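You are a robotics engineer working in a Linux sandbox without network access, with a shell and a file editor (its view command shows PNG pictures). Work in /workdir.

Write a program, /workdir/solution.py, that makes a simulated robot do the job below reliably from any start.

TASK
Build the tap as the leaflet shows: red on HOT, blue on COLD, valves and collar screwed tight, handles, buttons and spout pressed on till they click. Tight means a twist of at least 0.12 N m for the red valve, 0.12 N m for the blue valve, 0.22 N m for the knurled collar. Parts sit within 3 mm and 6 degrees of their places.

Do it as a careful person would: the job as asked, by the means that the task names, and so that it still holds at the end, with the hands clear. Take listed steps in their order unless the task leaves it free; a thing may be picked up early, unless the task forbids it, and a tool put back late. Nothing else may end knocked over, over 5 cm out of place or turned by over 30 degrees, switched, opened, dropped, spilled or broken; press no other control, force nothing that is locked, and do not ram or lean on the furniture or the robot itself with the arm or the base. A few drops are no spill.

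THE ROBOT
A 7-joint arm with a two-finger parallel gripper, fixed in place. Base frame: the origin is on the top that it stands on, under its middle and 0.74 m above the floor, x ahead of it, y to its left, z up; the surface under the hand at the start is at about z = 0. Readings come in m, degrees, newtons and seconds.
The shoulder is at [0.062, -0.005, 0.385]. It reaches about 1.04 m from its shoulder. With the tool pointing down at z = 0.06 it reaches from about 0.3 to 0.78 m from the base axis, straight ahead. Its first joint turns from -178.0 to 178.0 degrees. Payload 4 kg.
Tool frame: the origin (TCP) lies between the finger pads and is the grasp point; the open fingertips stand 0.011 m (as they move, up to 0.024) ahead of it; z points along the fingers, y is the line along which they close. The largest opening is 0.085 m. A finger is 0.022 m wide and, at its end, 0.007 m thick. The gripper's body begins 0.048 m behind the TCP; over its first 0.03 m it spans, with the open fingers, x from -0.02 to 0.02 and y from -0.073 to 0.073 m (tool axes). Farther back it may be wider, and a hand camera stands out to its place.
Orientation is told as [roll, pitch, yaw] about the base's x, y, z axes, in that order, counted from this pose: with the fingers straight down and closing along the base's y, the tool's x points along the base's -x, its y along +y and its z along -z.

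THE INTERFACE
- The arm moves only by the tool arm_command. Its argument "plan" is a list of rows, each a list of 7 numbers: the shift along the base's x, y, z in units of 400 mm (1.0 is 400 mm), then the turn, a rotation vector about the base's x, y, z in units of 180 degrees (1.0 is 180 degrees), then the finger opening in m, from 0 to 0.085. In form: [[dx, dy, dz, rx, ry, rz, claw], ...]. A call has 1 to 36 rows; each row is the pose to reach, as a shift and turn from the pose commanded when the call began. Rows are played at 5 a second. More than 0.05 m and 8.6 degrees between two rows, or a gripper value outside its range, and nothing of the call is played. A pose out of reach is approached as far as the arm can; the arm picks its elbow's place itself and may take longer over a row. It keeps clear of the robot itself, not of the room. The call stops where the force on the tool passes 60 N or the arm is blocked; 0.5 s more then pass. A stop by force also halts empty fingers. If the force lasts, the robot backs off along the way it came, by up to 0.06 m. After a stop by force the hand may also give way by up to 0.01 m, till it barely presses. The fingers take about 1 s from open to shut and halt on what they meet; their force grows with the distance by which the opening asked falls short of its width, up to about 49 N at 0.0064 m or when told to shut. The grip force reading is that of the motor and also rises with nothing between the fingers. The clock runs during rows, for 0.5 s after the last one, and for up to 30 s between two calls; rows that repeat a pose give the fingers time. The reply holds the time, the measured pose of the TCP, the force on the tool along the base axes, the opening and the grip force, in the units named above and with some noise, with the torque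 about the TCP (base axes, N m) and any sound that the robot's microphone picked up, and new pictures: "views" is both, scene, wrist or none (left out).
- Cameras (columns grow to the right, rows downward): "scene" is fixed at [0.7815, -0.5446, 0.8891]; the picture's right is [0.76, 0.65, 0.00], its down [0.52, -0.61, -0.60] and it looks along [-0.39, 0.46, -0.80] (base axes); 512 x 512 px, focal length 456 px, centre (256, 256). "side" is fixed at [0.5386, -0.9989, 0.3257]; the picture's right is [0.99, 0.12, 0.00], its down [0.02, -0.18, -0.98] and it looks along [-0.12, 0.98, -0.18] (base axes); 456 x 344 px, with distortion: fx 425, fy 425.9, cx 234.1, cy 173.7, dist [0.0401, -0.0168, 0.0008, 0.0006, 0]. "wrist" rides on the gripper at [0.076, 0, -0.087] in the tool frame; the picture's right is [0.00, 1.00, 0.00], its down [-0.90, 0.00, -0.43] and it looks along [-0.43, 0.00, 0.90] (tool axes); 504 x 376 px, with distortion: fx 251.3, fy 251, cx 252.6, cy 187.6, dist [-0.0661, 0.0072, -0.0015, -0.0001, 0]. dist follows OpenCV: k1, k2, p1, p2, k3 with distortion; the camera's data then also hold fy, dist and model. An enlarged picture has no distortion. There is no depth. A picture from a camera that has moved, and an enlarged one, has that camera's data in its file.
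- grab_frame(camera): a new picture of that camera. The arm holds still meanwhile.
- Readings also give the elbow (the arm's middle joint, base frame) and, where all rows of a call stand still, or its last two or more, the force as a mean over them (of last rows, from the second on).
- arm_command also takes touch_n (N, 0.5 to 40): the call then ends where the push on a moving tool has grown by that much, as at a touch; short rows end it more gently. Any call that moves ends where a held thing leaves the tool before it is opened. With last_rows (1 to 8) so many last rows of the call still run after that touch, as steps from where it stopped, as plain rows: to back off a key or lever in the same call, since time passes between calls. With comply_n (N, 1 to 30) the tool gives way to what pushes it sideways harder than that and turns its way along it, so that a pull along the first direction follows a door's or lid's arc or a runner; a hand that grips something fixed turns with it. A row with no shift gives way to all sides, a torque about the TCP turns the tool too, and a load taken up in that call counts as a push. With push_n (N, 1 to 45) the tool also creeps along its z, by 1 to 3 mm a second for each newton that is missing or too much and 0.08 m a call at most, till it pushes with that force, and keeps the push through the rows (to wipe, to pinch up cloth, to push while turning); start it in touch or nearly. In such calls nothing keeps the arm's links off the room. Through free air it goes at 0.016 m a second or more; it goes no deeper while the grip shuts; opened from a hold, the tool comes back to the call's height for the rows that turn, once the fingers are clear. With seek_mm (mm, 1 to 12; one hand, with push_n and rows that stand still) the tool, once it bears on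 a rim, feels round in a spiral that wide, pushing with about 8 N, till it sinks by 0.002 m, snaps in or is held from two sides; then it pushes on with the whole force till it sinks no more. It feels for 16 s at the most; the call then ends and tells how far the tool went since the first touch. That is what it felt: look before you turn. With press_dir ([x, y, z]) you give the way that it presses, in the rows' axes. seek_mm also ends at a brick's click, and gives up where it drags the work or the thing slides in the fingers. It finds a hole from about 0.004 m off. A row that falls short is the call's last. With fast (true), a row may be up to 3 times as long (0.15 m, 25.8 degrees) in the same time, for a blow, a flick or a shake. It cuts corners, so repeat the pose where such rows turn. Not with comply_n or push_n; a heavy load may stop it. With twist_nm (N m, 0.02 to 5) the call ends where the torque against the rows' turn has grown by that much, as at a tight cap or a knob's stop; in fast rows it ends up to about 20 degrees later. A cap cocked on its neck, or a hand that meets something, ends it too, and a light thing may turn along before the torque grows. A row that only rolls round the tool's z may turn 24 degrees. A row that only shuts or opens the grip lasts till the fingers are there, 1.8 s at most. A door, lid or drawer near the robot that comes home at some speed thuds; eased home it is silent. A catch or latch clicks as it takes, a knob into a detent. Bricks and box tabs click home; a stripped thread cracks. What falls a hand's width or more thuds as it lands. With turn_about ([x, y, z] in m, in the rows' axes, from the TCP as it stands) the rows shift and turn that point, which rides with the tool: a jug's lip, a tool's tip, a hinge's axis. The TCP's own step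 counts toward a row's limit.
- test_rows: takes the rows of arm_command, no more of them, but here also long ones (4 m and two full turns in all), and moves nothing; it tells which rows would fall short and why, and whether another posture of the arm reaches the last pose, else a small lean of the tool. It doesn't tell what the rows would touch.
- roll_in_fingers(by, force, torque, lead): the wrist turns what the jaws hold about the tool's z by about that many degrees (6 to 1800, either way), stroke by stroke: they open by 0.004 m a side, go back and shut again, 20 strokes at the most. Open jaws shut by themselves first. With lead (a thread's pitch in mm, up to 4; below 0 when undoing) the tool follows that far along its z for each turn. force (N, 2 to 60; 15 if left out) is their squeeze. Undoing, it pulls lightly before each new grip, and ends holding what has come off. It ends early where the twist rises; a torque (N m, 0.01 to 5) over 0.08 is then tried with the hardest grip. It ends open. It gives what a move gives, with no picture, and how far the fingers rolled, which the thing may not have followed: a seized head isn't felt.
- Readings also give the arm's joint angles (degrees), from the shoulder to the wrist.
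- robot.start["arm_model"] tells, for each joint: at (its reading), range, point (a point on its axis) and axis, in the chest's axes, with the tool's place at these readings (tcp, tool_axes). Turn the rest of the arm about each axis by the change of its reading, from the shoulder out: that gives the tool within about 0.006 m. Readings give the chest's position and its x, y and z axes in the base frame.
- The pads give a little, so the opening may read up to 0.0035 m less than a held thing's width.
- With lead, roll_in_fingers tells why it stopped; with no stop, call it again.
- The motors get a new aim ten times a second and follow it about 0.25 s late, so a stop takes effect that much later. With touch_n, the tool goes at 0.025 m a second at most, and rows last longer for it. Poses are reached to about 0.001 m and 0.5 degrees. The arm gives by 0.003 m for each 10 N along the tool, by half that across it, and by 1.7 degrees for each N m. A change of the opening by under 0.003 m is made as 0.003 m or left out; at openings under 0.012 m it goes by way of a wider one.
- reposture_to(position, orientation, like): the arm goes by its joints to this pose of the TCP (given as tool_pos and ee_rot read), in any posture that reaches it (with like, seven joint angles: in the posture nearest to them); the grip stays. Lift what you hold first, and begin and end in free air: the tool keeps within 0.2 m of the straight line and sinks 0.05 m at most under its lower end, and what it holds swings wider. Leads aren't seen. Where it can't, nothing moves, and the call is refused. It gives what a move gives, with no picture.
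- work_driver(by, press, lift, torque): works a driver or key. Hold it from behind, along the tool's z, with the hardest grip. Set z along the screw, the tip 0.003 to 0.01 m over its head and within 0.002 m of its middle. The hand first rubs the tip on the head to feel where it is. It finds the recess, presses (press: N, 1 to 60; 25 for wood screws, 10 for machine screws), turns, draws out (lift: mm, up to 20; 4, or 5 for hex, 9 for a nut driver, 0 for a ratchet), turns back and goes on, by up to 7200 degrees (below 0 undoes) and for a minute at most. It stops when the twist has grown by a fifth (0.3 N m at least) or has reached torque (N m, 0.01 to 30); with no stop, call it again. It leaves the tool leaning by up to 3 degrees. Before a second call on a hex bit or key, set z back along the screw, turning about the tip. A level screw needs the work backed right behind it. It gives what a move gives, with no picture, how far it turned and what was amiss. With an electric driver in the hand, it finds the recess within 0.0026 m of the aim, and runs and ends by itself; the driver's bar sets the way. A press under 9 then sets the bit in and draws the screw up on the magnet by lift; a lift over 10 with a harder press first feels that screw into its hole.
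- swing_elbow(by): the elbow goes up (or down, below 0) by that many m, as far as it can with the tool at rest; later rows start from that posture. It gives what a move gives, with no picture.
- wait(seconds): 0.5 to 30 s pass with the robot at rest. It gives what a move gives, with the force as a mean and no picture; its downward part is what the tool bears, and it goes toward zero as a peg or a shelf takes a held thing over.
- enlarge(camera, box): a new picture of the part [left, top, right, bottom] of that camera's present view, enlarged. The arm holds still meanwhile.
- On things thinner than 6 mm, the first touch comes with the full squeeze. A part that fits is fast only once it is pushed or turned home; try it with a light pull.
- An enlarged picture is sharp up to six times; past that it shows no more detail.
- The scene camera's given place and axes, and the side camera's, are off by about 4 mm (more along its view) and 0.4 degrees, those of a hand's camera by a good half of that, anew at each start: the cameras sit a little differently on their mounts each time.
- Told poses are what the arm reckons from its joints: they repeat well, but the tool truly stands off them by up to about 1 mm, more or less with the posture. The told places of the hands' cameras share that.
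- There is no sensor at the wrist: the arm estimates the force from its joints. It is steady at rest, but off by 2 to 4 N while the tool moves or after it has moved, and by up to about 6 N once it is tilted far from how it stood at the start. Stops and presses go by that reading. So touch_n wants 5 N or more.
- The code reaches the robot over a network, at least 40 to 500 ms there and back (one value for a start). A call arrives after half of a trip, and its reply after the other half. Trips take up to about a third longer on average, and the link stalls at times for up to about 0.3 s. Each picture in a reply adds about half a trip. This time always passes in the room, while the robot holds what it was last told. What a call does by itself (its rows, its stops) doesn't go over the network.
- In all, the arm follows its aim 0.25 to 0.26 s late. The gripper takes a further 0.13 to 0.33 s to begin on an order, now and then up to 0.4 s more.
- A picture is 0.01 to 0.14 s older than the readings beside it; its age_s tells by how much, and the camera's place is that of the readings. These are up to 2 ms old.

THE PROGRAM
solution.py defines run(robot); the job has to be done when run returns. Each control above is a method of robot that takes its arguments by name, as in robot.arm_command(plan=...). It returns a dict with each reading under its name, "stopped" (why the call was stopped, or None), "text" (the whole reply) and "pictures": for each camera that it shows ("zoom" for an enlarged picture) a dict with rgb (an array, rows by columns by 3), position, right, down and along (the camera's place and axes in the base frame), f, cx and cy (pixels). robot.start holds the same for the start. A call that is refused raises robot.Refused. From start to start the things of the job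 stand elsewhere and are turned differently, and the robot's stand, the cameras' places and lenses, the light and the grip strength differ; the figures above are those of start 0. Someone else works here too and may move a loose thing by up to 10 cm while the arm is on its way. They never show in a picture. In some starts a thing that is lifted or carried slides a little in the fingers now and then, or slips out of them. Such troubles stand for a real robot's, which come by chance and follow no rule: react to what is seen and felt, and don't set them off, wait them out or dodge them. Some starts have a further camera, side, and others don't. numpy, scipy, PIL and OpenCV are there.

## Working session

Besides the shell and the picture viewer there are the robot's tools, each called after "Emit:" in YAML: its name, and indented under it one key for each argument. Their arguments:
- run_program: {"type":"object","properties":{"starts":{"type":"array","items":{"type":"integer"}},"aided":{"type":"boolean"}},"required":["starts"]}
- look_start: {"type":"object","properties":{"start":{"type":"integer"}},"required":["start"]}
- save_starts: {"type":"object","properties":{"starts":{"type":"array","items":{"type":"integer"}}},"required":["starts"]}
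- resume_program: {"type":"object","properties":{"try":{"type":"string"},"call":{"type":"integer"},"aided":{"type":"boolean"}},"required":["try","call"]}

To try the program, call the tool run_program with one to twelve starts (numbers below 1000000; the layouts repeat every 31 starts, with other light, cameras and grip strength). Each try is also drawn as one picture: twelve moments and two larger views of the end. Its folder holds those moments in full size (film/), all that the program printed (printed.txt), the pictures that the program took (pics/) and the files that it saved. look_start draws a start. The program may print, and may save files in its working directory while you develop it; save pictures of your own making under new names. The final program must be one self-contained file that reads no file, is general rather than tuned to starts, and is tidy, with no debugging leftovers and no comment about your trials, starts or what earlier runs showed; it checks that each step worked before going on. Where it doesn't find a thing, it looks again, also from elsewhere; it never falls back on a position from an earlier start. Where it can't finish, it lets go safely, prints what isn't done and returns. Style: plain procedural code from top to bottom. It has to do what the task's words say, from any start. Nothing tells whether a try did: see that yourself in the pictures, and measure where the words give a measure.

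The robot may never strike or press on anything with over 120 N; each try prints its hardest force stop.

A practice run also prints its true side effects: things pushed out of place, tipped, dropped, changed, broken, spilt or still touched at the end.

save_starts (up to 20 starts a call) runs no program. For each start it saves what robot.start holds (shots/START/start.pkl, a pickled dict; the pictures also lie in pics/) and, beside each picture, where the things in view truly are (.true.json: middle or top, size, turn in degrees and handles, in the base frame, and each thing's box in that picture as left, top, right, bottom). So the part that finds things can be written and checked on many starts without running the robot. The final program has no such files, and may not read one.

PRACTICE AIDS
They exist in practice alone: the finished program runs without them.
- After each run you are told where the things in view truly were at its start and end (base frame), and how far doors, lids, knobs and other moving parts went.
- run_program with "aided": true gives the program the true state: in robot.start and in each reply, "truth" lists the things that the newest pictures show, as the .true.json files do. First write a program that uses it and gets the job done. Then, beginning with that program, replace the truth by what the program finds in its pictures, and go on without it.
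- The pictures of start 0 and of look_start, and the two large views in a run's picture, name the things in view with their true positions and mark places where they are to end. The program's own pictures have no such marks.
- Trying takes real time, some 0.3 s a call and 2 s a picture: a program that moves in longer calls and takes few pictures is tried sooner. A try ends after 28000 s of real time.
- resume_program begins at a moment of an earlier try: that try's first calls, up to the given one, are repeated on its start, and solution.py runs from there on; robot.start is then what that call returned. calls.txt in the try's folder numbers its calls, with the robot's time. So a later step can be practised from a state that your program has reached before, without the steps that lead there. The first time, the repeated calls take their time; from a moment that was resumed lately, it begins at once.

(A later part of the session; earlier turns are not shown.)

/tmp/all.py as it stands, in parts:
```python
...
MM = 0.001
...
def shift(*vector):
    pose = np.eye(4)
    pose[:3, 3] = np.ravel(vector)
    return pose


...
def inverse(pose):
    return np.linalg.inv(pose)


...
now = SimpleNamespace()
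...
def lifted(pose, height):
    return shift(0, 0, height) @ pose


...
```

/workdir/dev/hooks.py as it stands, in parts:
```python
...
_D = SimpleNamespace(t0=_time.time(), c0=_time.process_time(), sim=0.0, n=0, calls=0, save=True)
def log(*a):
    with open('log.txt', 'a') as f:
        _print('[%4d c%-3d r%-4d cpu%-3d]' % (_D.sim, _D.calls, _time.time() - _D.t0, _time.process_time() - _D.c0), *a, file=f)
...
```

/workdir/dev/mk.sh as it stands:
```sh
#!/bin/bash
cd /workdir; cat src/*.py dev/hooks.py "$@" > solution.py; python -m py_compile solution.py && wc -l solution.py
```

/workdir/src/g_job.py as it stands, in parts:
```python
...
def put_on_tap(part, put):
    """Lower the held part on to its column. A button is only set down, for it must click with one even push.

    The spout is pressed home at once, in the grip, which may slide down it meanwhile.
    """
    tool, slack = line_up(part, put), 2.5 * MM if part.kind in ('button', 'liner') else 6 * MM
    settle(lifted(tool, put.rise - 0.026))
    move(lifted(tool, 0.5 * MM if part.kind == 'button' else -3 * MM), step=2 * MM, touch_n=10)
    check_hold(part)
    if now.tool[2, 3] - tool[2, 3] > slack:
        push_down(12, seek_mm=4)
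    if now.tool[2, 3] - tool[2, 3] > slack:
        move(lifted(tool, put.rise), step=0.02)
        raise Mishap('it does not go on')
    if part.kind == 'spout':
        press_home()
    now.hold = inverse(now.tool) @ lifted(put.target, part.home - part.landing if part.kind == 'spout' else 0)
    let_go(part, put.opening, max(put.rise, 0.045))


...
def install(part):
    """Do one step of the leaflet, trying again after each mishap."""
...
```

Emit:
run_program:
  starts: [197,138,163,181]
  aided: true

```text
start 197: the program ran to its end; ended at 288 s after 176 calls; force stops 0; side effects: none; picture: runs/064_start197/film.png
truly, at the start (base frame, m): valve shroud middle [0.543, 0.353, 0.01], turned -100.0 degrees; valve shroud middle [0.442, 0.245, 0.01], turned 32.0 degrees; white spout liner middle [0.327, -0.116, 0.016], turned -67.0 degrees; red valve middle [0.262, 0.069, 0.012], turned -176.0 degrees; red cross handle middle [0.693, 0.313, 0.011], turned 153.0 degrees; red index button middle [0.715, 0.174, 0.008], turned -55.0 degrees; blue valve middle [0.659, 0.077, 0.012], turned 35.0 degrees; blue cross handle middle [0.89, 0.431, 0.011], turned 20.0 degrees; blue index button middle [0.56, 0.083, 0.008], turned -107.0 degrees; knurled collar middle [0.859, 0.229, 0.012], turned 13.0 degrees; swan neck spout middle [0.349, 0.005, 0.081], turned 45.0 degrees; leaflet middle [0.291, 0.368, 0.133], turned 54.0 degrees
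truly, at the end (base frame, m): valve shroud middle [0.543, 0.353, 0.01], turned -100.0 degrees; valve shroud middle [0.442, 0.245, 0.01], turned 32.0 degrees; white spout liner middle [0.524, 0.184, 0.076], turned 16.0 degrees; red valve middle [0.262, 0.069, 0.012], turned -176.0 degrees; red cross handle middle [0.693, 0.313, 0.011], turned 153.0 degrees; red index button middle [0.715, 0.174, 0.008], turned -55.0 degrees; blue valve middle [0.659, 0.077, 0.012], turned 35.0 degrees; blue cross handle middle [0.89, 0.431, 0.011], turned 20.0 degrees; blue index button middle [0.56, 0.083, 0.008], turned -107.0 degrees; knurled collar middle [0.859, 0.229, 0.012], turned 13.0 degrees; swan neck spout middle [0.349, 0.005, 0.081], turned 45.0 degrees; leaflet middle [0.291, 0.368, 0.133], turned 54.0 degrees
liner: it is not on its column
Not done: red valve on HOT, blue valve on COLD, shroud on HOT, shroud on COLD, red handle on HOT, blue handle on COLD, red button on HOT, blue button on COLD, collar, spout
real 349

start 138: the program ran to its end; ended at 171 s after 137 calls; force stops 0; side effects: none; picture: runs/064_start138/film.png
truly, at the start (base frame, m): valve shroud middle [0.491, 0.255, 0.01], turned -89.0 degrees; valve shroud middle [0.765, 0.165, 0.01], turned 166.0 degrees; white spout liner middle [0.388, 0.221, 0.016], turned 1.0 degrees; red valve middle [0.264, 0.1, 0.012], turned -17.0 degrees; red cross handle middle [0.645, 0.333, 0.011], turned -13.0 degrees; red index button middle [0.835, 0.207, 0.008], turned 10.0 degrees; blue valve middle [0.567, 0.115, 0.012], turned -180.0 degrees; blue cross handle middle [0.718, 0.399, 0.011], turned 94.0 degrees; blue index button middle [0.604, 0.508, 0.008], turned 30.0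 degrees; knurled collar middle [0.734, 0.264, 0.012], turned -92.0 degrees; swan neck spout middle [0.313, -0.03, 0.081], turned 45.0 degrees
truly, at the end (base frame, m): valve shroud middle [0.491, 0.255, 0.01], turned -89.0 degrees; valve shroud middle [0.765, 0.165, 0.01], turned 166.0 degrees; white spout liner middle [0.488, 0.149, 0.076], turned -8.0 degrees; red valve middle [0.264, 0.1, 0.012], turned -17.0 degrees; red cross handle middle [0.645, 0.333, 0.011], turned -13.0 degrees; red index button middle [0.835, 0.207, 0.008], turned 10.0 degrees; blue valve middle [0.567, 0.115, 0.012], turned -180.0 degrees; blue cross handle middle [0.718, 0.399, 0.011], turned 94.0 degrees; blue index button middle [0.604, 0.508, 0.008], turned 30.0 degrees; knurled collar middle [0.734, 0.264, 0.012], turned -92.0 degrees; swan neck spout middle [0.313, -0.03, 0.081], turned 45.0 degrees; leaflet middle [0.318, 0.373, 0.133], turned 42.0 degrees
Not done: red valve on HOT, blue valve on COLD, shroud on HOT, shroud on COLD, red handle on HOT, blue handle on COLD, red button on HOT, blue button on COLD, collar, spout
real 216

start 163: the program ran to its end; ended at 267 s after 145 calls; force stops 0; side effects: none; picture: runs/064_start163/film.png
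truly, at the start (base frame, m): valve shroud middle [0.607, 0.04, 0.01], turned 16.0 degrees; valve shroud middle [0.554, -0.051, 0.01], turned 54.0 degrees; white spout liner middle [0.699, 0.276, 0.016], turned 98.0 degrees; red valve middle [0.718, 0.147, 0.012], turned -108.0 degrees; red cross handle middle [0.368, -0.048, 0.011], turned -144.0 degrees; red index button middle [0.487, 0.23, 0.008], turned 78.0 degrees; blue valve middle [0.482, 0.338, 0.012], turned -117.0 degrees; blue cross handle middle [0.384, 0.191, 0.011], turned 83.0 degrees; blue index button middle [0.497, 0.148, 0.008], turned 46.0 degrees; knurled collar middle [0.531, 0.199, 0.012], turned -133.0 degrees; swan neck spout middle [0.747, 0.313, 0.081], turned -135.0 degrees
truly, at the end (base frame, m): valve shroud middle [0.607, 0.04, 0.01], turned 16.0 degrees; valve shroud middle [0.554, -0.051, 0.01], turned 54.0 degrees; white spout liner middle [0.573, 0.135, 0.076], turned -137.0 degrees; red valve middle [0.718, 0.147, 0.012], turned -108.0 degrees; red cross handle middle [0.368, -0.048, 0.011], turned -144.0 degrees; red index button middle [0.487, 0.23, 0.008], turned 78.0 degrees; blue valve middle [0.482, 0.338, 0.012], turned -117.0 degrees; blue cross handle middle [0.384, 0.191, 0.011], turned 83.0 degrees; blue index button middle [0.497, 0.148, 0.008], turned 46.0 degrees; knurled collar middle [0.531, 0.199, 0.012], turned -133.0 degrees; swan neck spout middle [0.747, 0.313, 0.081], turned -135.0 degrees; leaflet middle [0.832, -0.041, 0.133], turned -136.0 degrees
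liner: it cannot be made out between the fingers
liner: it cannot be made out between the fingers
liner: it cannot be made out between the fingers
Not done: red valve on HOT, blue valve on COLD, shroud on HOT, shroud on COLD, red handle on HOT, blue handle on COLD, red button on HOT, blue button on COLD, collar, spout
real 290

start 181: the program ran to its end; ended at 206 s after 140 calls; force stops 0; side effects: none; picture: runs/064_start181/film.png
truly, at the start (base frame, m): valve shroud middle [0.456, -0.155, 0.01], turned -56.0 degrees; valve shroud middle [0.405, -0.098, 0.01], turned 102.0 degrees; white spout liner middle [0.449, 0.095, 0.016], turned 7.0 degrees; red valve middle [0.37, -0.208, 0.012], turned 94.0 degrees; red cross handle middle [0.694, -0.439, 0.011], turned -171.0 degrees; red index button middle [0.691, -0.261, 0.008], turned 35.0 degrees; blue valve middle [0.59, -0.052, 0.012], turned 18.0 degrees; blue cross handle middle [0.698, -0.064, 0.011], turned 39.0 degrees; blue index button middle [0.693, -0.323, 0.008], turned -99.0 degrees; knurled collar middle [0.547, -0.211, 0.012], turned 12.0 degrees; swan neck spout middle [0.323, 0.111, 0.081], turned -45.0 degrees
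truly, at the end (base frame, m): valve shroud middle [0.456, -0.155, 0.01], turned -56.0 degrees; valve shroud middle [0.405, -0.098, 0.01], turned 102.0 degrees; white spout liner middle [0.503, -0.063, 0.076], turned 15.0 degrees; red valve middle [0.37, -0.208, 0.012], turned 94.0 degrees; red cross handle middle [0.694, -0.439, 0.011], turned -171.0 degrees; red index button middle [0.691, -0.261, 0.008], turned 35.0 degrees; blue valve middle [0.59, -0.052, 0.012], turned 18.0 degrees; blue cross handle middle [0.698, -0.064, 0.011], turned 39.0 degrees; blue index button middle [0.693, -0.323, 0.008], turned -99.0 degrees; knurled collar middle [0.547, -0.211, 0.012], turned 12.0 degrees; swan neck spout middle [0.323, 0.111, 0.081], turned -45.0 degrees; leaflet middle [0.754, 0.101, 0.133], turned -43.0 degrees
Not done: red valve on HOT, blue valve on COLD, shroud on HOT, shroud on COLD, red handle on HOT, blue handle on COLD, red button on HOT, blue button on COLD, collar, spout
real 267
```

```bash
cd /workdir && for s in 197 138 163 181; do echo == $s; grep -E "TRIAL|PRINT|LETGO|INSPECT" runs/064_start$s/log.txt | cut -c1-330; done
```

```text
== 197
[  88 c60  r113  cpu10 ] TRIAL off (0, 0) tilt 15 w31 h0 1.2 False [2.3 0.2] foot 81 tilt 0 -> h1 -6.5 [1.6 0.9] foot 73 tilt 2 (None, ['the tool went since the first touch: [-0.0019, 0.0007, -0.0077]'])
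[ 111 c68  r145  cpu11 ] TRIAL off (0.9, 0) tilt 16 w31 h0 -0.7 False [2.3 0.2] foot 79 tilt 1 -> h1 -6.4 [2.3 0.2] foot 73 tilt 2 (None, ['the tool went since the first touch: [0.0004, 0.0001, -0.0059]'])
[ 134 c76  r176  cpu11 ] TRIAL off (0, 2) tilt 17 w31 h0 1.8 False [3.  2.3] foot 82 tilt 0 -> h1 -6.4 [0.2 0.9] foot 73 tilt 3 (None, ['the tool went since the first touch: [-0.0029, -0.0028, -0.0085]'])
[ 157 c84  r207  cpu11 ] TRIAL off (-2, 0) tilt 20 w31 h0 -0.1 False [0.2 0.9] foot 79 tilt 1 -> h1 -6.3 [ 1.6 -0.5] foot 73 tilt 2 (None, ['the tool went since the first touch: [0.0017, -0.0003, -0.0064]'])
[ 182 c98  r244  cpu12 ] TRIAL off (0, -2.5) tilt 34 w31 h0 1.9 True [ 0.9 -1.3] foot 81 tilt 1 -> h1 -6.9 [1.6 0.9] foot 73 tilt 2 (None, ['the tool went since the first touch: [-0.0005, 0.0021, -0.0085]'])
[ 203 c107 r270  cpu12 ] TRIAL off (1.2, 1.2) tilt 34 w31 h0 1.9 False [5.2 0.2] foot 82 tilt 1 -> h1 -6.3 [ 1.6 -0.5] foot 74 tilt 2 ('stopped in row 12: it sank and bears again, or is held from two sides; the commanded pose is now the measured one', ['the tool went since the first touch: [-0.0017, -0.002, -0.0079]'])
[ 208 c113 r277  cpu12 ]   LETGO liner (0.0 -0.0 79.0 | yaw 15.0 tilt 0.0)
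[ 217 c121 r285  cpu12 ]   INSPECT liner (0.1 -0.1 79.0 | yaw 15.1 tilt 0.1)
[ 222 c124 r288  cpu13 ]   INSPECT liner (0.1 -0.1 79.0 | yaw 15.1 tilt 0.1)
[ 227 c127 r292  cpu13 ]   INSPECT liner (0.1 -0.1 79.0 | yaw 15.1 tilt 0.1)
[ 227 c127 r292  cpu13 ] PRINT liner: it is not on its column
[ 269 c149 r331  cpu21 ]   LETGO liner (0.0 0.0 79.0 | yaw -60.0 tilt 0.0)
[ 275 c155 r336  cpu21 ]   INSPECT liner (0.8 0.3 78.0 | yaw -60.9 tilt 0.4)
[ 287 c163 r348  cpu22 ]   INSPECT liner (1.3 0.5 59.6 | yaw -61.7 tilt 1.6)
[ 288 c164 r349  cpu22 ] PRINT Not done: red valve on HOT, blue valve on COLD, shroud on HOT, shroud on COLD, red handle on HOT, blue handle on COLD, red button on HOT, blue button on COLD, collar, spout
[ 288 c164 r349  cpu22 ] PRINT real 349
== 138
[  77 c62  r101  cpu11 ] TRIAL off (0, 0) tilt 16 w32 h0 1.2 False [-1.4  0.6] foot 81 tilt 0 -> h1 -7.9 [-1.4  0.6] foot 72 tilt 2 (None, ['the tool went since the first touch: [0.0004, 0.0006, -0.0091]'])
[  87 c69  r115  cpu11 ] TRIAL off (0.9, 0) tilt 14 w32 h0 1.7 True [-0.7 -0.1] foot 81 tilt 0 -> h1 -3.9 [-1.4  0.6] foot 76 tilt 1 ('stopped in row 12: it sank and bears again, or is held from two sides; the commanded pose is now the measured one', ['the tool went since the first touch: [-0.0001, 0.0001, -0.0058]'])
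[ 100 c78  r132  cpu12 ] TRIAL off (0, 2) tilt 14 w32 h0 2.0 True [0.7 1.3] foot 82 tilt 1 -> h1 -4.6 [-2.2 -0.1] foot 74 tilt 3 ('stopped in row 12: it sank and bears again, or is held from two sides; the commanded pose is now the measured one', ['the tool went since the first touch: [-0.0015, -0.0031, -0.0065]'])
[ 124 c88  r162  cpu12 ] TRIAL off (-2, 0) tilt 18 w32 h0 -0.8 False [-1.4  0.6] foot 80 tilt 0 -> h1 -9.0 [-1.4  0.6] foot 72 tilt 1 (None, ['the tool went since the first touch: [0.001, 0.0004, -0.0079]'])
[ 135 c97  r176  cpu12 ] TRIAL off (0, -2.5) tilt 18 w32 h0 1.5 False [-2.2 -1.5] foot 82 tilt 0 -> h1 -5.2 [-2.2 -0.1] foot 74 tilt 3 ('stopped in row 12: it sank and bears again, or is held from two sides; the commanded pose is now the measured one', ['the tool went since the first touch: [-0.0022, -0.0002, -0.0065]'])
[ 147 c104 r192  cpu13 ] TRIAL off (1.2, 1.2) tilt 20 w32 h0 1.9 True [1.4 0.6] foot 82 tilt 0 -> h1 -4.2 [-2.2 -0.1] foot 76 tilt 0 ('stopped in row 12: it sank and bears again, or is held from two sides; the commanded pose is now the measured one', ['the tool went since the first touch: [-0.0021, -0.0026, -0.0063]'])
[ 154 c111 r199  cpu13 ]   LETGO liner (0.0 0.0 79.0 | yaw -45.0 tilt 0.0)
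[ 161 c117 r204  cpu13 ]   INSPECT liner (0.3 0.0 79.6 | yaw -43.5 tilt 0.1)
[ 169 c124 r215  cpu13 ]   INSPECT liner (0.4 -0.2 59.1 | yaw -42.7 tilt 0.1)
[ 171 c125 r216  cpu13 ] PRINT Not done: red valve on HOT, blue valve on COLD, shroud on HOT, shroud on COLD, red handle on HOT, blue handle on COLD, red button on HOT, blue button on COLD, collar, spout
[ 171 c125 r216  cpu13 ] PRINT real 216
== 163
[ 123 c69  r139  cpu9  ] TRIAL off (0, 0) tilt 15 w31 h0 0.1 False [ 0.1 -0.4] foot 80 tilt 0 -> h1 -5.3 [ 0.8 -1.1] foot 74 tilt 2 (None, ['the tool went since the first touch: [-0.0015, 0.0007, -0.0055]'])
[ 127 c73  r145  cpu9  ] PRINT liner: it cannot be made out between the fingers
[ 129 c76  r148  cpu9  ] PRINT liner: it cannot be made out between the fingers
[ 132 c79  r153  cpu9  ] PRINT liner: it cannot be made out between the fingers
[ 144 c84  r165  cpu10 ]   LETGO liner (-24.9 -299.8 3.0 | yaw -120.3 tilt 0.1)
[ 210 c107 r231  cpu18 ] TRIAL off (0, -2.5) tilt 1 w32 h0 3.1 True [1.5 1. ] foot 82 tilt 0 -> h1 -4.3 [-0.6  0.3] foot 74 tilt 3 (None, ['the tool went since the first touch: [0.0013, 0.0024, -0.0073]'])
[ 230 c116 r255  cpu18 ] TRIAL off (1.2, 1.2) tilt 4 w32 h0 2.0 True [-2.7  1. ] foot 82 tilt 0 -> h1 1.8 [ 0.1 -0.4] foot 81 tilt 2 ('stopped in row 12: it sank and bears again, or is held from two sides; the commanded pose is now the measured one', ['the tool went since the first touch: [-0.0026, -0.0023, -0.0002]'])
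[ 240 c123 r264  cpu18 ]   LETGO liner (-0.0 0.0 79.0 | yaw -30.0 tilt 0.0)
[ 249 c130 r272  cpu19 ]   INSPECT liner (-0.9 0.4 78.9 | yaw -29.1 tilt 0.2)
[ 264 c138 r289  cpu19 ]   INSPECT liner (-0.7 0.2 59.7 | yaw -28.3 tilt 0.3)
[ 266 c139 r290  cpu19 ] PRINT Not done: red valve on HOT, blue valve on COLD, shroud on HOT, shroud on COLD, red handle on HOT, blue handle on COLD, red button on HOT, blue button on COLD, collar, spout
[ 266 c139 r290  cpu19 ] PRINT real 290
== 181
[  81 c64  r107  cpu10 ] TRIAL off (0, 0) tilt 15 w31 h0 -0.3 False [1.2 1.5] foot 80 tilt 1 -> h1 -4.6 [0.5 0.8] foot 75 tilt 3 (None, ['the tool went since the first touch: [-0.0024, 0.0001, -0.0046]'])
[ 106 c74  r143  cpu10 ] TRIAL off (0.9, 0) tilt 28 w31 h0 1.8 True [1.9 3.6] foot 81 tilt 1 -> h1 -4.7 [1.2 0. ] foot 74 tilt 5 (None, ['the tool went since the first touch: [-0.0035, -0.0026, -0.0067]'])
[ 122 c84  r167  cpu11 ] TRIAL off (0, 2) tilt 44 w31 h0 2.4 True [1.2 4.3] foot 82 tilt 0 -> h1 -2.3 [0.5 0.8] foot 77 tilt 2 ('stopped in row 12: it sank and bears again, or is held from two sides; the commanded pose is now the measured one', ['the tool went since the first touch: [-0.0032, -0.0019, -0.0046]'])
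[ 137 c91  r187  cpu11 ] TRIAL off (-2, 0) tilt 46 w31 h0 -0.0 False [1.2 1.5] foot 79 tilt 1 -> h1 -2.6 [-0.2  1.5] foot 76 tilt 3 ('stopped in row 12: it sank and bears again, or is held from two sides; the commanded pose is now the measured one', ['the tool went since the first touch: [-0.0021, 0.0001, -0.0026]'])
[ 160 c98  r217  cpu11 ] TRIAL off (0, -2.5) tilt 47 w31 h0 2.4 True [4.8 2.2] foot 82 tilt 1 -> h1 -4.2 [1.2 2.9] foot 75 tilt 2 (None, ['the tool went since the first touch: [-0.0016, 0.0031, -0.0068]'])
[ 175 c105 r237  cpu11 ] TRIAL off (1.2, 1.2) tilt 49 w31 h0 1.8 True [1.9 6.4] foot 81 tilt 1 -> h1 1.7 [-1.6 14.2] foot 82 tilt 0 (None, ['the tool went since the first touch: [0.0031, 0.0087, -0.0001]'])
[ 181 c111 r244  cpu12 ]   LETGO liner (-0.0 0.0 79.0 | yaw 60.0 tilt 0.0)
[ 192 c119 r253  cpu12 ]   INSPECT liner (0.3 0.1 78.9 | yaw 59.5 tilt 0.6)
[ 204 c127 r266  cpu12 ]   INSPECT liner (0.5 0.3 59.1 | yaw 59.7 tilt 0.5)
[ 206 c128 r267  cpu12 ] PRINT Not done: red valve on HOT, blue valve on COLD, shroud on HOT, shroud on COLD, red handle on HOT, blue handle on COLD, red button on HOT, blue button on COLD, collar, spout
[ 206 c128 r267  cpu12 ] PRINT real 267
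```

```bash
cd /workdir && grep -c TRIAL runs/064_*/log.txt; awk '/TRIAL off \(1.2/{f=1} f&&/INSPECT/{exit} f' runs/064_start197/log.txt | grep -v -E "look|route" | cut -c1-260 | head -24; echo; awk '/TRIAL off \(0, 0/{f=1} f&&/PRINT/{exit} f' runs/064_start163/log.txt | grep -v -E "look|route" | cut -c1-260 | head -20; grep -n "slack" src/g_job.py
```

```text
runs/064_start138/log.txt:6
runs/064_start163/log.txt:3
runs/064_start181/log.txt:6
runs/064_start197/log.txt:6
[ 203 c107 r270  cpu12 ] TRIAL off (1.2, 1.2) tilt 34 w31 h0 1.9 False [5.2 0.2] foot 82 tilt 1 -> h1 -6.3 [ 1.6 -0.5] foot 74 tilt 2 ('stopped in row 12: it sank and bears again, or is held from two sides; the commanded pose is now the measured one', ['the to
[ 204 c108 r272  cpu12 ]    . arm_c 4 (9.9 2.4 158.2 | yaw 13.9 tilt 35.0) w31.0 F [ 1.1 -0.7 -0.2] J [32 65  1 54 14 93 24]  
[ 205 c109 r273  cpu12 ]    . arm_c 1 (10.7 3.2 158.5 | yaw 15.1 tilt 33.8) w31.0 F [ 0.2 -0.6 -0.8] J [32 64  1 56 15 91 25]  
[ 205 c109 r273  cpu12 ]       TRUE white spout liner [  2.3   0.2 129. ] yaw -60 tilt 0
[ 205 c110 r273  cpu12 ]   hold before [17.1  0.5 44.3] [-0.557 -0.001 -0.831]
[ 205 c111 r274  cpu12 ]       fit #29 c111 edges 0.66 moved [0.3 0.1 0.8] [ 0.2 -0.   0.1]
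[ 205 c111 r274  cpu12 ]   hold [16.9  0.7 43.5] [-0.56   0.    -0.828]
[ 205 c111 r274  cpu12 ]       fit #29 c110 edges 0.60 moved [0.7 0.3 0. ] [0. 0. 0.]
[ 206 c112 r275  cpu12 ]    . arm_c 1 (10.4 3.5 131.7 | yaw 14.9 tilt 34.0) w31.0 F [1.1 0.3 0.9] J [32 66  1 56 15 89 24]  
[ 208 c113 r277  cpu12 ]    . arm_c 6 (11.2 3.3 126.8 | yaw 14.9 tilt 34.1) w31.0 F [-1.7 -0.5 10.4] J [32 67  1 55 15 89 24] {'touch_n': 10} 
[ 208 c113 r277  cpu12 ]   LETGO liner (0.0 -0.0 79.0 | yaw 15.0 tilt 0.0)
[ 208 c114 r278  cpu12 ]    . arm_c 1 (11.2 3.3 126.8 | yaw 14.9 tilt 34.1) w31.0 F [-0.8  0.   6.9] J [32 67  1 55 15 89 24]  
[ 209 c115 r279  cpu12 ]    . arm_c 1 (11.2 3.3 126.8 | yaw 14.9 tilt 34.0) w31.0 F [-0.4  0.1  4.9] J [32 67  1 56 15 88 24]  
[ 211 c116 r280  cpu12 ]    . arm_c 1 (11.0 3.3 126.7 | yaw 14.9 tilt 34.0) w46.8 F [0.5 0.5 0.4] J [32 67  1 56 15 88 24]  
[ 212 c117 r281  cpu12 ]    . arm_c 3 (10.2 3.0 169.5 | yaw 14.9 tilt 33.9) w46.8 F [ 2.3 -0.4 -0.3] J [32 63  1 55 15 92 25]  
[ 213 c118 r281  cpu12 ]    . arm_c 1 (10.2 2.9 169.6 | yaw 14.9 tilt 33.9) w50.0 F [ 2.1 -0.7 -0.2] J [32 63  1 55 15 92 25]  
[ 217 c119 r284  cpu12 ]    . repos 0 (0.6 0.9 160.3 | yaw 15.1 tilt 0.1) w50.0 F [ 0.9 -0.7  1.2] J [21 42 -1 94  1 44 37]  
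[ 217 c120 r284  cpu12 ]    . arm_c 1 (-0.3 0.1 160.4 | yaw 15.1 tilt 0.2) w50.0 F [ 0.4 -0.7  1.3] J [21 42 -1 94  1 44 37]  
[ 217 c120 r285  cpu12 ]       TRUE white spout liner [-2.6 -0.6 91. ] yaw -62 tilt 20
[ 217 c121 r285  cpu12 ]       fit #29 c121 edges 0.56 moved [ 0.  -0.1  0. ] [0. 0. 0.]
[ 217 c121 r285  cpu12 ]       fit #29 c121 edges 0.17 moved [-0.3 -0.4  1.2] [ 0.5 -0.6  0.3]
[ 217 c121 r285  cpu12 ]     like wrist liner 0.17 (-0.2 -0.2 80.2 | yaw 15.4 tilt 0.9)
[ 217 c121 r285  cpu12 ]       fit #29 c121 edges 0.21 moved [ 0.1  0.  -0.9] [ 0.6 -0.3  0.9]
[ 217 c121 r285  cpu12 ]     like wrist liner 0.21 (0.3 -0.0 81.1 | yaw 16.0 tilt 0.8)

[ 123 c69  r139  cpu9  ] TRIAL off (0, 0) tilt 15 w31 h0 0.1 False [ 0.1 -0.4] foot 80 tilt 0 -> h1 -5.3 [ 0.8 -1.1] foot 74 tilt 2 (None, ['the tool went since the first touch: [-0.0015, 0.0007, -0.0055]'])
[ 126 c70  r141  cpu9  ]    . arm_c 4 (6.5 -9.4 155.9 | yaw 31.0 tilt 15.2) w31.6 F [-0.5  0.7  0.4] J [  7  42   0  98 -24  37 -92]  
[ 127 c71  r142  cpu9  ]    . arm_c 1 (3.2 2.1 159.1 | yaw 29.8 tilt 14.8) w31.6 F [ 1.6 -1.3  0.8] J [  7  43   2  95 -24  39 -93]  
[ 127 c71  r143  cpu9  ]       TRUE white spout liner [  0.1   2.4 126. ] yaw 253 tilt 9
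[ 127 c72  r143  cpu9  ]   hold before [ 9.2 -0.6 47.6] [-0.26   0.003 -0.965]
[ 127 c73  r144  cpu9  ]       fit #35 c73 edges 0.28 moved [-0.5 -1.1 -0.5] [-0.8 -1.5 -0. ]
[ 127 c73  r145  cpu9  ]       fit #35 c73 edges 0.25 moved [-1.3 -2.2  0.1] [-8.4  1.8  0.3]
[ 127 c73  r145  cpu9  ]   hold [ 9.2 -0.6 47.6] [-0.26   0.003 -0.965]
204:    tool, slack = line_up(part, put), 2.5 * MM if part.kind in ('button', 'liner') else 6 * MM
208:    if now.tool[2, 3] - tool[2, 3] > slack:
210:    if now.tool[2, 3] - tool[2, 3] > slack:
```

```bash
cd /workdir && python - <<'E'
p='src/g_job.py'; s=open(p).read()
a="""    tool, slack = line_up(part, put), 2.5 * MM if part.kind in ('button', 'liner') else 6 * MM
"""
b="""    tool, slack = line_up(part, put), {'liner': 1, 'button': 2.5}.get(part.kind, 6) * MM
"""
assert a in s; s=s.replace(a,b)
a="""    now.hold = inverse(now.tool) @ lifted(put.target, part.home - part.landing if part.kind == 'spout' else 0)
"""
b="""    rise = {'spout': part.home - part.landing, 'liner': now.tool[2, 3] - tool[2, 3]}.get(part.kind, 0)
    now.hold = inverse(now.tool) @ lifted(put.target, rise)
"""
assert a in s; s=s.replace(a,b)
open(p,'w').write(s)
E
cat > dev/r_liner2.py <<'E'

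_real_line_up = line_up
def line_up(part, put):
    tool = _real_line_up(part, put)
    if _D.first:
        _D.first = False
        a = (now.tap.pose[0, 3] * 7919 + now.tap.pose[1, 3] * 1237) % 6.283
        log('OFFSET', a)
        tool = shift(2.2 * MM * math.cos(a), 2.2 * MM * math.sin(a), 0) @ tool
    return tool
def build():
    _D.save, _D.first = False, True
    install(now.parts[8])
E
dev/mk.sh dev/r_liner2.py; sed -n '/^def put_on_tap/,/^def deliver/p' src/g_job.py
```

```text
2050 solution.py
def put_on_tap(part, put):
    """Lower the held part on to its column. A button is only set down, for it must click with one even push.

    The spout is pressed home at once, in the grip, which may slide down it meanwhile.
    """
    tool, slack = line_up(part, put), {'liner': 1, 'button': 2.5}.get(part.kind, 6) * MM
    settle(lifted(tool, put.rise - 0.026))
    move(lifted(tool, 0.5 * MM if part.kind == 'button' else -3 * MM), step=2 * MM, touch_n=10)
    check_hold(part)
    if now.tool[2, 3] - tool[2, 3] > slack:
        push_down(12, seek_mm=4)
    if now.tool[2, 3] - tool[2, 3] > slack:
        move(lifted(tool, put.rise), step=0.02)
        raise Mishap('it does not go on')
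    if part.kind == 'spout':
        press_home()
    rise = {'spout': part.home - part.landing, 'liner': now.tool[2, 3] - tool[2, 3]}.get(part.kind, 0)
    now.hold = inverse(now.tool) @ lifted(put.target, rise)
    let_go(part, put.opening, max(put.rise, 0.045))


def deliver(part):
```

Emit:
run_program:
  starts: [197,163,155,186,149,141]
  aided: true

```text
start 197: the program ran to its end; ended at 111 s after 80 calls; force stops 0; side effects: none; picture: runs/065_start197/film.png
truly, at the start (base frame, m): valve shroud middle [0.543, 0.353, 0.01], turned -100.0 degrees; valve shroud middle [0.442, 0.245, 0.01], turned 32.0 degrees; white spout liner middle [0.327, -0.116, 0.016], turned -67.0 degrees; red valve middle [0.262, 0.069, 0.012], turned -176.0 degrees; red cross handle middle [0.693, 0.313, 0.011], turned 153.0 degrees; red index button middle [0.715, 0.174, 0.008], turned -55.0 degrees; blue valve middle [0.659, 0.077, 0.012], turned 35.0 degrees; blue cross handle middle [0.89, 0.431, 0.011], turned 20.0 degrees; blue index button middle [0.56, 0.083, 0.008], turned -107.0 degrees; knurled collar middle [0.859, 0.229, 0.012], turned 13.0 degrees; swan neck spout middle [0.349, 0.005, 0.081], turned 45.0 degrees; leaflet middle [0.291, 0.368, 0.133], turned 54.0 degrees
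truly, at the end (base frame, m): valve shroud middle [0.543, 0.353, 0.01], turned -100.0 degrees; valve shroud middle [0.442, 0.245, 0.01], turned 32.0 degrees; white spout liner middle [0.524, 0.184, 0.076], turned -78.0 degrees; red valve middle [0.262, 0.069, 0.012], turned -176.0 degrees; red cross handle middle [0.693, 0.313, 0.011], turned 153.0 degrees; red index button middle [0.715, 0.174, 0.008], turned -55.0 degrees; blue valve middle [0.659, 0.077, 0.012], turned 35.0 degrees; blue cross handle middle [0.89, 0.431, 0.011], turned 20.0 degrees; blue index button middle [0.56, 0.083, 0.008], turned -107.0 degrees; knurled collar middle [0.859, 0.229, 0.012], turned 13.0 degrees; swan neck spout middle [0.349, 0.005, 0.081], turned 45.0 degrees; leaflet middle [0.291, 0.368, 0.133], turned 54.0 degrees
Not done: red valve on HOT, blue valve on COLD, shroud on HOT, shroud on COLD, red handle on HOT, blue handle on COLD, red button on HOT, blue button on COLD, collar, spout
real 126

start 163: the program ran to its end; ended at 142 s after 82 calls; force stops 0; side effects: none; picture: runs/065_start163/film.png
truly, at the start (base frame, m): valve shroud middle [0.607, 0.04, 0.01], turned 16.0 degrees; valve shroud middle [0.554, -0.051, 0.01], turned 54.0 degrees; white spout liner middle [0.699, 0.276, 0.016], turned 98.0 degrees; red valve middle [0.718, 0.147, 0.012], turned -108.0 degrees; red cross handle middle [0.368, -0.048, 0.011], turned -144.0 degrees; red index button middle [0.487, 0.23, 0.008], turned 78.0 degrees; blue valve middle [0.482, 0.338, 0.012], turned -117.0 degrees; blue cross handle middle [0.384, 0.191, 0.011], turned 83.0 degrees; blue index button middle [0.497, 0.148, 0.008], turned 46.0 degrees; knurled collar middle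 [0.531, 0.199, 0.012], turned -133.0 degrees; swan neck spout middle [0.747, 0.313, 0.081], turned -135.0 degrees
truly, at the end (base frame, m): valve shroud middle [0.607, 0.04, 0.01], turned 16.0 degrees; valve shroud middle [0.554, -0.051, 0.01], turned 54.0 degrees; white spout liner middle [0.574, 0.135, 0.076], turned 105.0 degrees; red valve middle [0.718, 0.147, 0.012], turned -108.0 degrees; red cross handle middle [0.368, -0.048, 0.011], turned -144.0 degrees; red index button middle [0.487, 0.23, 0.008], turned 78.0 degrees; blue valve middle [0.482, 0.338, 0.012], turned -117.0 degrees; blue cross handle middle [0.384, 0.191, 0.011], turned 83.0 degrees; blue index button middle [0.497, 0.148, 0.008], turned 46.0 degrees; knurled collar middle [0.531, 0.199, 0.012], turned -133.0 degrees; swan neck spout middle [0.747, 0.313, 0.081], turned -135.0 degrees; leaflet middle [0.832, -0.041, 0.133], turned -136.0 degrees
Not done: red valve on HOT, blue valve on COLD, shroud on HOT, shroud on COLD, red handle on HOT, blue handle on COLD, red button on HOT, blue button on COLD, collar, spout
real 138

start 155: the program ran to its end; ended at 85 s after 76 calls; force stops 0; side effects: none; picture: runs/065_start155/film.png
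truly, at the start (base frame, m): valve shroud middle [0.418, -0.153, 0.01], turned -159.0 degrees; valve shroud middle [0.288, -0.113, 0.01], turned -117.0 degrees; white spout liner middle [0.334, -0.201, 0.016], turned -24.0 degrees; red valve middle [0.366, 0.033, 0.012], turned -64.0 degrees; red cross handle middle [0.722, -0.199, 0.011], turned 116.0 degrees; red index button middle [0.493, 0.077, 0.008], turned -177.0 degrees; blue valve middle [0.319, 0.221, 0.012], turned 71.0 degrees; blue cross handle middle [0.528, -0.276, 0.011], turned 23.0 degrees; blue index button middle [0.61, -0.218, 0.008], turned -176.0 degrees; knurled collar middle [0.63, -0.271, 0.012], turned -135.0 degrees; swan neck spout middle [0.323, 0.111, 0.081], turned -45.0 degrees
truly, at the end (base frame, m): valve shroud middle [0.418, -0.153, 0.01], turned -159.0 degrees; valve shroud middle [0.288, -0.113, 0.01], turned -117.0 degrees; white spout liner middle [0.502, -0.064, 0.076], turned -30.0 degrees; red valve middle [0.366, 0.033, 0.012], turned -64.0 degrees; red cross handle middle [0.722, -0.199, 0.011], turned 116.0 degrees; red index button middle [0.493, 0.077, 0.008], turned -177.0 degrees; blue valve middle [0.319, 0.221, 0.012], turned 71.0 degrees; blue cross handle middle [0.528, -0.276, 0.011], turned 23.0 degrees; blue index button middle [0.61, -0.218, 0.008], turned -176.0 degrees; knurled collar middle [0.63, -0.271, 0.012], turned -135.0 degrees; swan neck spout middle [0.323, 0.111, 0.081], turned -45.0 degrees; leaflet middle [0.738, 0.111, 0.133], turned -33.0 degrees
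Not done: red valve on HOT, blue valve on COLD, shroud on HOT, shroud on COLD, red handle on HOT, blue handle on COLD, red button on HOT, blue button on COLD, collar, spout
real 100

start 186: the program ran to its end; ended at 103 s after 80 calls; force stops 0; side effects: none; picture: runs/065_start186/film.png
truly, at the start (base frame, m): valve shroud middle [0.418, -0.153, 0.01], turned -159.0 degrees; valve shroud middle [0.288, -0.113, 0.01], turned -117.0 degrees; white spout liner middle [0.334, -0.201, 0.016], turned -24.0 degrees; red valve middle [0.366, 0.033, 0.012], turned -64.0 degrees; red cross handle middle [0.722, -0.199, 0.011], turned 116.0 degrees; red index button middle [0.493, 0.077, 0.008], turned -177.0 degrees; blue valve middle [0.319, 0.221, 0.012], turned 71.0 degrees; blue cross handle middle [0.528, -0.276, 0.011], turned 23.0 degrees; blue index button middle [0.61, -0.218, 0.008], turned -176.0 degrees; knurled collar middle [0.63, -0.271, 0.012], turned -135.0 degrees; swan neck spout middle [0.323, 0.111, 0.081], turned -45.0 degrees
truly, at the end (base frame, m): valve shroud middle [0.418, -0.153, 0.01], turned -159.0 degrees; valve shroud middle [0.288, -0.113, 0.01], turned -117.0 degrees; white spout liner middle [0.503, -0.064, 0.076], turned 9.0 degrees; red valve middle [0.366, 0.033, 0.012], turned -64.0 degrees; red cross handle middle [0.722, -0.199, 0.011], turned 116.0 degrees; red index button middle [0.493, 0.077, 0.008], turned -177.0 degrees; blue valve middle [0.319, 0.221, 0.012], turned 71.0 degrees; blue cross handle middle [0.528, -0.276, 0.011], turned 23.0 degrees; blue index button middle [0.61, -0.218, 0.008], turned -176.0 degrees; knurled collar middle [0.63, -0.271, 0.012], turned -135.0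 degrees; swan neck spout middle [0.323, 0.111, 0.081], turned -45.0 degrees; leaflet middle [0.738, 0.111, 0.133], turned -33.0 degrees
Not done: red valve on HOT, blue valve on COLD, shroud on HOT, shroud on COLD, red handle on HOT, blue handle on COLD, red button on HOT, blue button on COLD, collar, spout
real 119

start 149: the program ran to its end; ended at 128 s after 71 calls; force stops 0; side effects: none; picture: runs/065_start149/film.png
truly, at the start (base frame, m): valve shroud middle [0.7, 0.343, 0.01], turned -176.0 degrees; valve shroud middle [0.669, 0.053, 0.01], turned -53.0 degrees; white spout liner middle [0.801, 0.271, 0.016], turned 108.0 degrees; red valve middle [0.497, -0.012, 0.012], turned -70.0 degrees; red cross handle middle [0.492, 0.231, 0.011], turned -142.0 degrees; red index button middle [0.679, 0.459, 0.008], turned -66.0 degrees; blue valve middle [0.535, -0.124, 0.012], turned 28.0 degrees; blue cross handle middle [0.8, 0.44, 0.011], turned 33.0 degrees; blue index button middle [0.681, 0.246, 0.008], turned -61.0 degrees; knurled collar middle [0.721, 0.101, 0.012], turned -167.0 degrees; swan neck spout middle [0.349, -0.066, 0.081], turned 45.0 degrees; leaflet middle [0.382, 0.357, 0.133], turned 39.0 degrees
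truly, at the end (base frame, m): valve shroud middle [0.7, 0.343, 0.01], turned -176.0 degrees; valve shroud middle [0.669, 0.053, 0.01], turned -53.0 degrees; white spout liner middle [0.524, 0.113, 0.076], turned 144.0 degrees; red valve middle [0.497, -0.012, 0.012], turned -70.0 degrees; red cross handle middle [0.492, 0.231, 0.011], turned -142.0 degrees; red index button middle [0.679, 0.459, 0.008], turned -66.0 degrees; blue valve middle [0.535, -0.124, 0.012], turned 28.0 degrees; blue cross handle middle [0.8, 0.44, 0.011], turned 33.0 degrees; blue index button middle [0.681, 0.246, 0.008], turned -61.0 degrees; knurled collar middle [0.721, 0.101, 0.012], turned -167.0 degrees; swan neck spout middle [0.349, -0.066, 0.081], turned 45.0 degrees; leaflet middle [0.382, 0.357, 0.133], turned 39.0 degrees
Not done: red valve on HOT, blue valve on COLD, shroud on HOT, shroud on COLD, red handle on HOT, blue handle on COLD, red button on HOT, blue button on COLD, collar, spout
real 120

start 141: the program ran to its end; ended at 126 s after 73 calls; force stops 0; side effects: none; picture: runs/065_start141/film.png
truly, at the start (base frame, m): valve shroud middle [0.572, 0.279, 0.01], turned 75.0 degrees; valve shroud middle [0.456, 0.296, 0.01], turned -176.0 degrees; white spout liner middle [0.696, 0.022, 0.016], turned -32.0 degrees; red valve middle [0.426, 0.138, 0.012], turned 62.0 degrees; red cross handle middle [0.788, 0.268, 0.011], turned -26.0 degrees; red index button middle [0.344, 0.34, 0.008], turned -74.0 degrees; blue valve middle [0.364, -0.001, 0.012], turned 94.0 degrees; blue cross handle middle [0.613, 0.093, 0.011], turned -35.0 degrees; blue index button middle [0.832, 0.078, 0.008], turned -138.0 degrees; knurled collar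 middle [0.727, 0.1, 0.012], turned -173.0 degrees; swan neck spout middle [0.25, 0.207, 0.081], turned 0.0 degrees; leaflet middle [0.506, 0.478, 0.133], turned 0.0 degrees
truly, at the end (base frame, m): valve shroud middle [0.572, 0.279, 0.01], turned 75.0 degrees; valve shroud middle [0.456, 0.296, 0.01], turned -176.0 degrees; white spout liner middle [0.501, 0.21, 0.076], turned 1.0 degrees; red valve middle [0.426, 0.138, 0.012], turned 62.0 degrees; red cross handle middle [0.788, 0.268, 0.011], turned -26.0 degrees; red index button middle [0.344, 0.34, 0.008], turned -74.0 degrees; blue valve middle [0.364, -0.001, 0.012], turned 94.0 degrees; blue cross handle middle [0.613, 0.093, 0.011], turned -35.0 degrees; blue index button middle [0.832, 0.078, 0.008], turned -138.0 degrees; knurled collar middle [0.727, 0.1, 0.012], turned -173.0 degrees; swan neck spout middle [0.25, 0.207, 0.081], turned 0.0 degrees; leaflet middle [0.506, 0.478, 0.133], turned 0.0 degrees
Not done: red valve on HOT, blue valve on COLD, shroud on HOT, shroud on COLD, red handle on HOT, blue handle on COLD, red button on HOT, blue button on COLD, collar, spout
real 124
```

```bash
cd /workdir && for r in runs/065_*; do echo "== $r seeks: $(grep -c seek_mm $r/log.txt)"; grep -E "LETGO|INSPECT" $r/log.txt | cut -c24-100; done; cat src/*.py > solution.py && python -m py_compile solution.py && wc -l solution.py && echo long: $(awk 'length>120' solution.py | wc -l) && diff old/final_062.py solution.py; cp solution.py old/final_066.py
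```

```text
== runs/065_start141 seeks: 1
]   LETGO liner (0.0 0.0 75.4 | yaw 30.0 tilt 0.0)
]   INSPECT liner (0.6 -0.3 75.5 | yaw 32.1 tilt 1.3)
]   INSPECT liner (0.8 0.4 59.1 | yaw 32.7 tilt 0.5)
== runs/065_start149 seeks: 1
]   LETGO liner (0.0 0.0 75.7 | yaw -0.0 tilt 0.0)
]   INSPECT liner (-0.0 -0.0 74.6 | yaw -0.9 tilt 1.9)
]   INSPECT liner (0.5 -0.1 59.4 | yaw -1.6 tilt 0.2)
== runs/065_start155 seeks: 1
]   LETGO liner (0.0 0.0 74.8 | yaw 45.0 tilt 0.0)
]   INSPECT liner (-0.1 0.3 75.3 | yaw 45.4 tilt 0.7)
]   INSPECT liner (-0.1 0.2 58.8 | yaw 46.0 tilt 0.5)
== runs/065_start163 seeks: 1
]   LETGO liner (0.0 0.0 75.4 | yaw 135.0 tilt 0.0)
]   INSPECT liner (-0.4 -0.3 76.5 | yaw 135.6 tilt 1.6)
]   INSPECT liner (-0.4 0.3 59.3 | yaw 136.4 tilt 0.6)
== runs/065_start186 seeks: 1
]   LETGO liner (0.0 0.0 73.6 | yaw 75.0 tilt 0.0)
]   INSPECT liner (0.4 0.3 74.3 | yaw 76.4 tilt 4.3)
]   INSPECT liner (0.4 0.6 59.3 | yaw 76.4 tilt 0.5)
== runs/065_start197 seeks: 1
]   LETGO liner (0.0 0.0 72.3 | yaw -60.0 tilt 0.0)
]   INSPECT liner (0.5 0.2 72.4 | yaw -58.1 tilt 1.8)
]   INSPECT liner (0.5 -0.3 59.4 | yaw -57.6 tilt 0.3)
1919 solution.py
long: 0
1729c1729
<     tool, slack = line_up(part, put), 2.5 * MM if part.kind in ('button', 'liner') else 6 * MM
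---
>     tool, slack = line_up(part, put), {'liner': 1, 'button': 2.5}.get(part.kind, 6) * MM
1740c1740,1741
<     now.hold = inverse(now.tool) @ lifted(put.target, part.home - part.landing if part.kind == 'spout' else 0)
---
>     rise = {'spout': part.home - part.landing, 'liner': now.tool[2, 3] - tool[2, 3]}.get(part.kind, 0)
>     now.hold = inverse(now.tool) @ lifted(put.target, rise)
```

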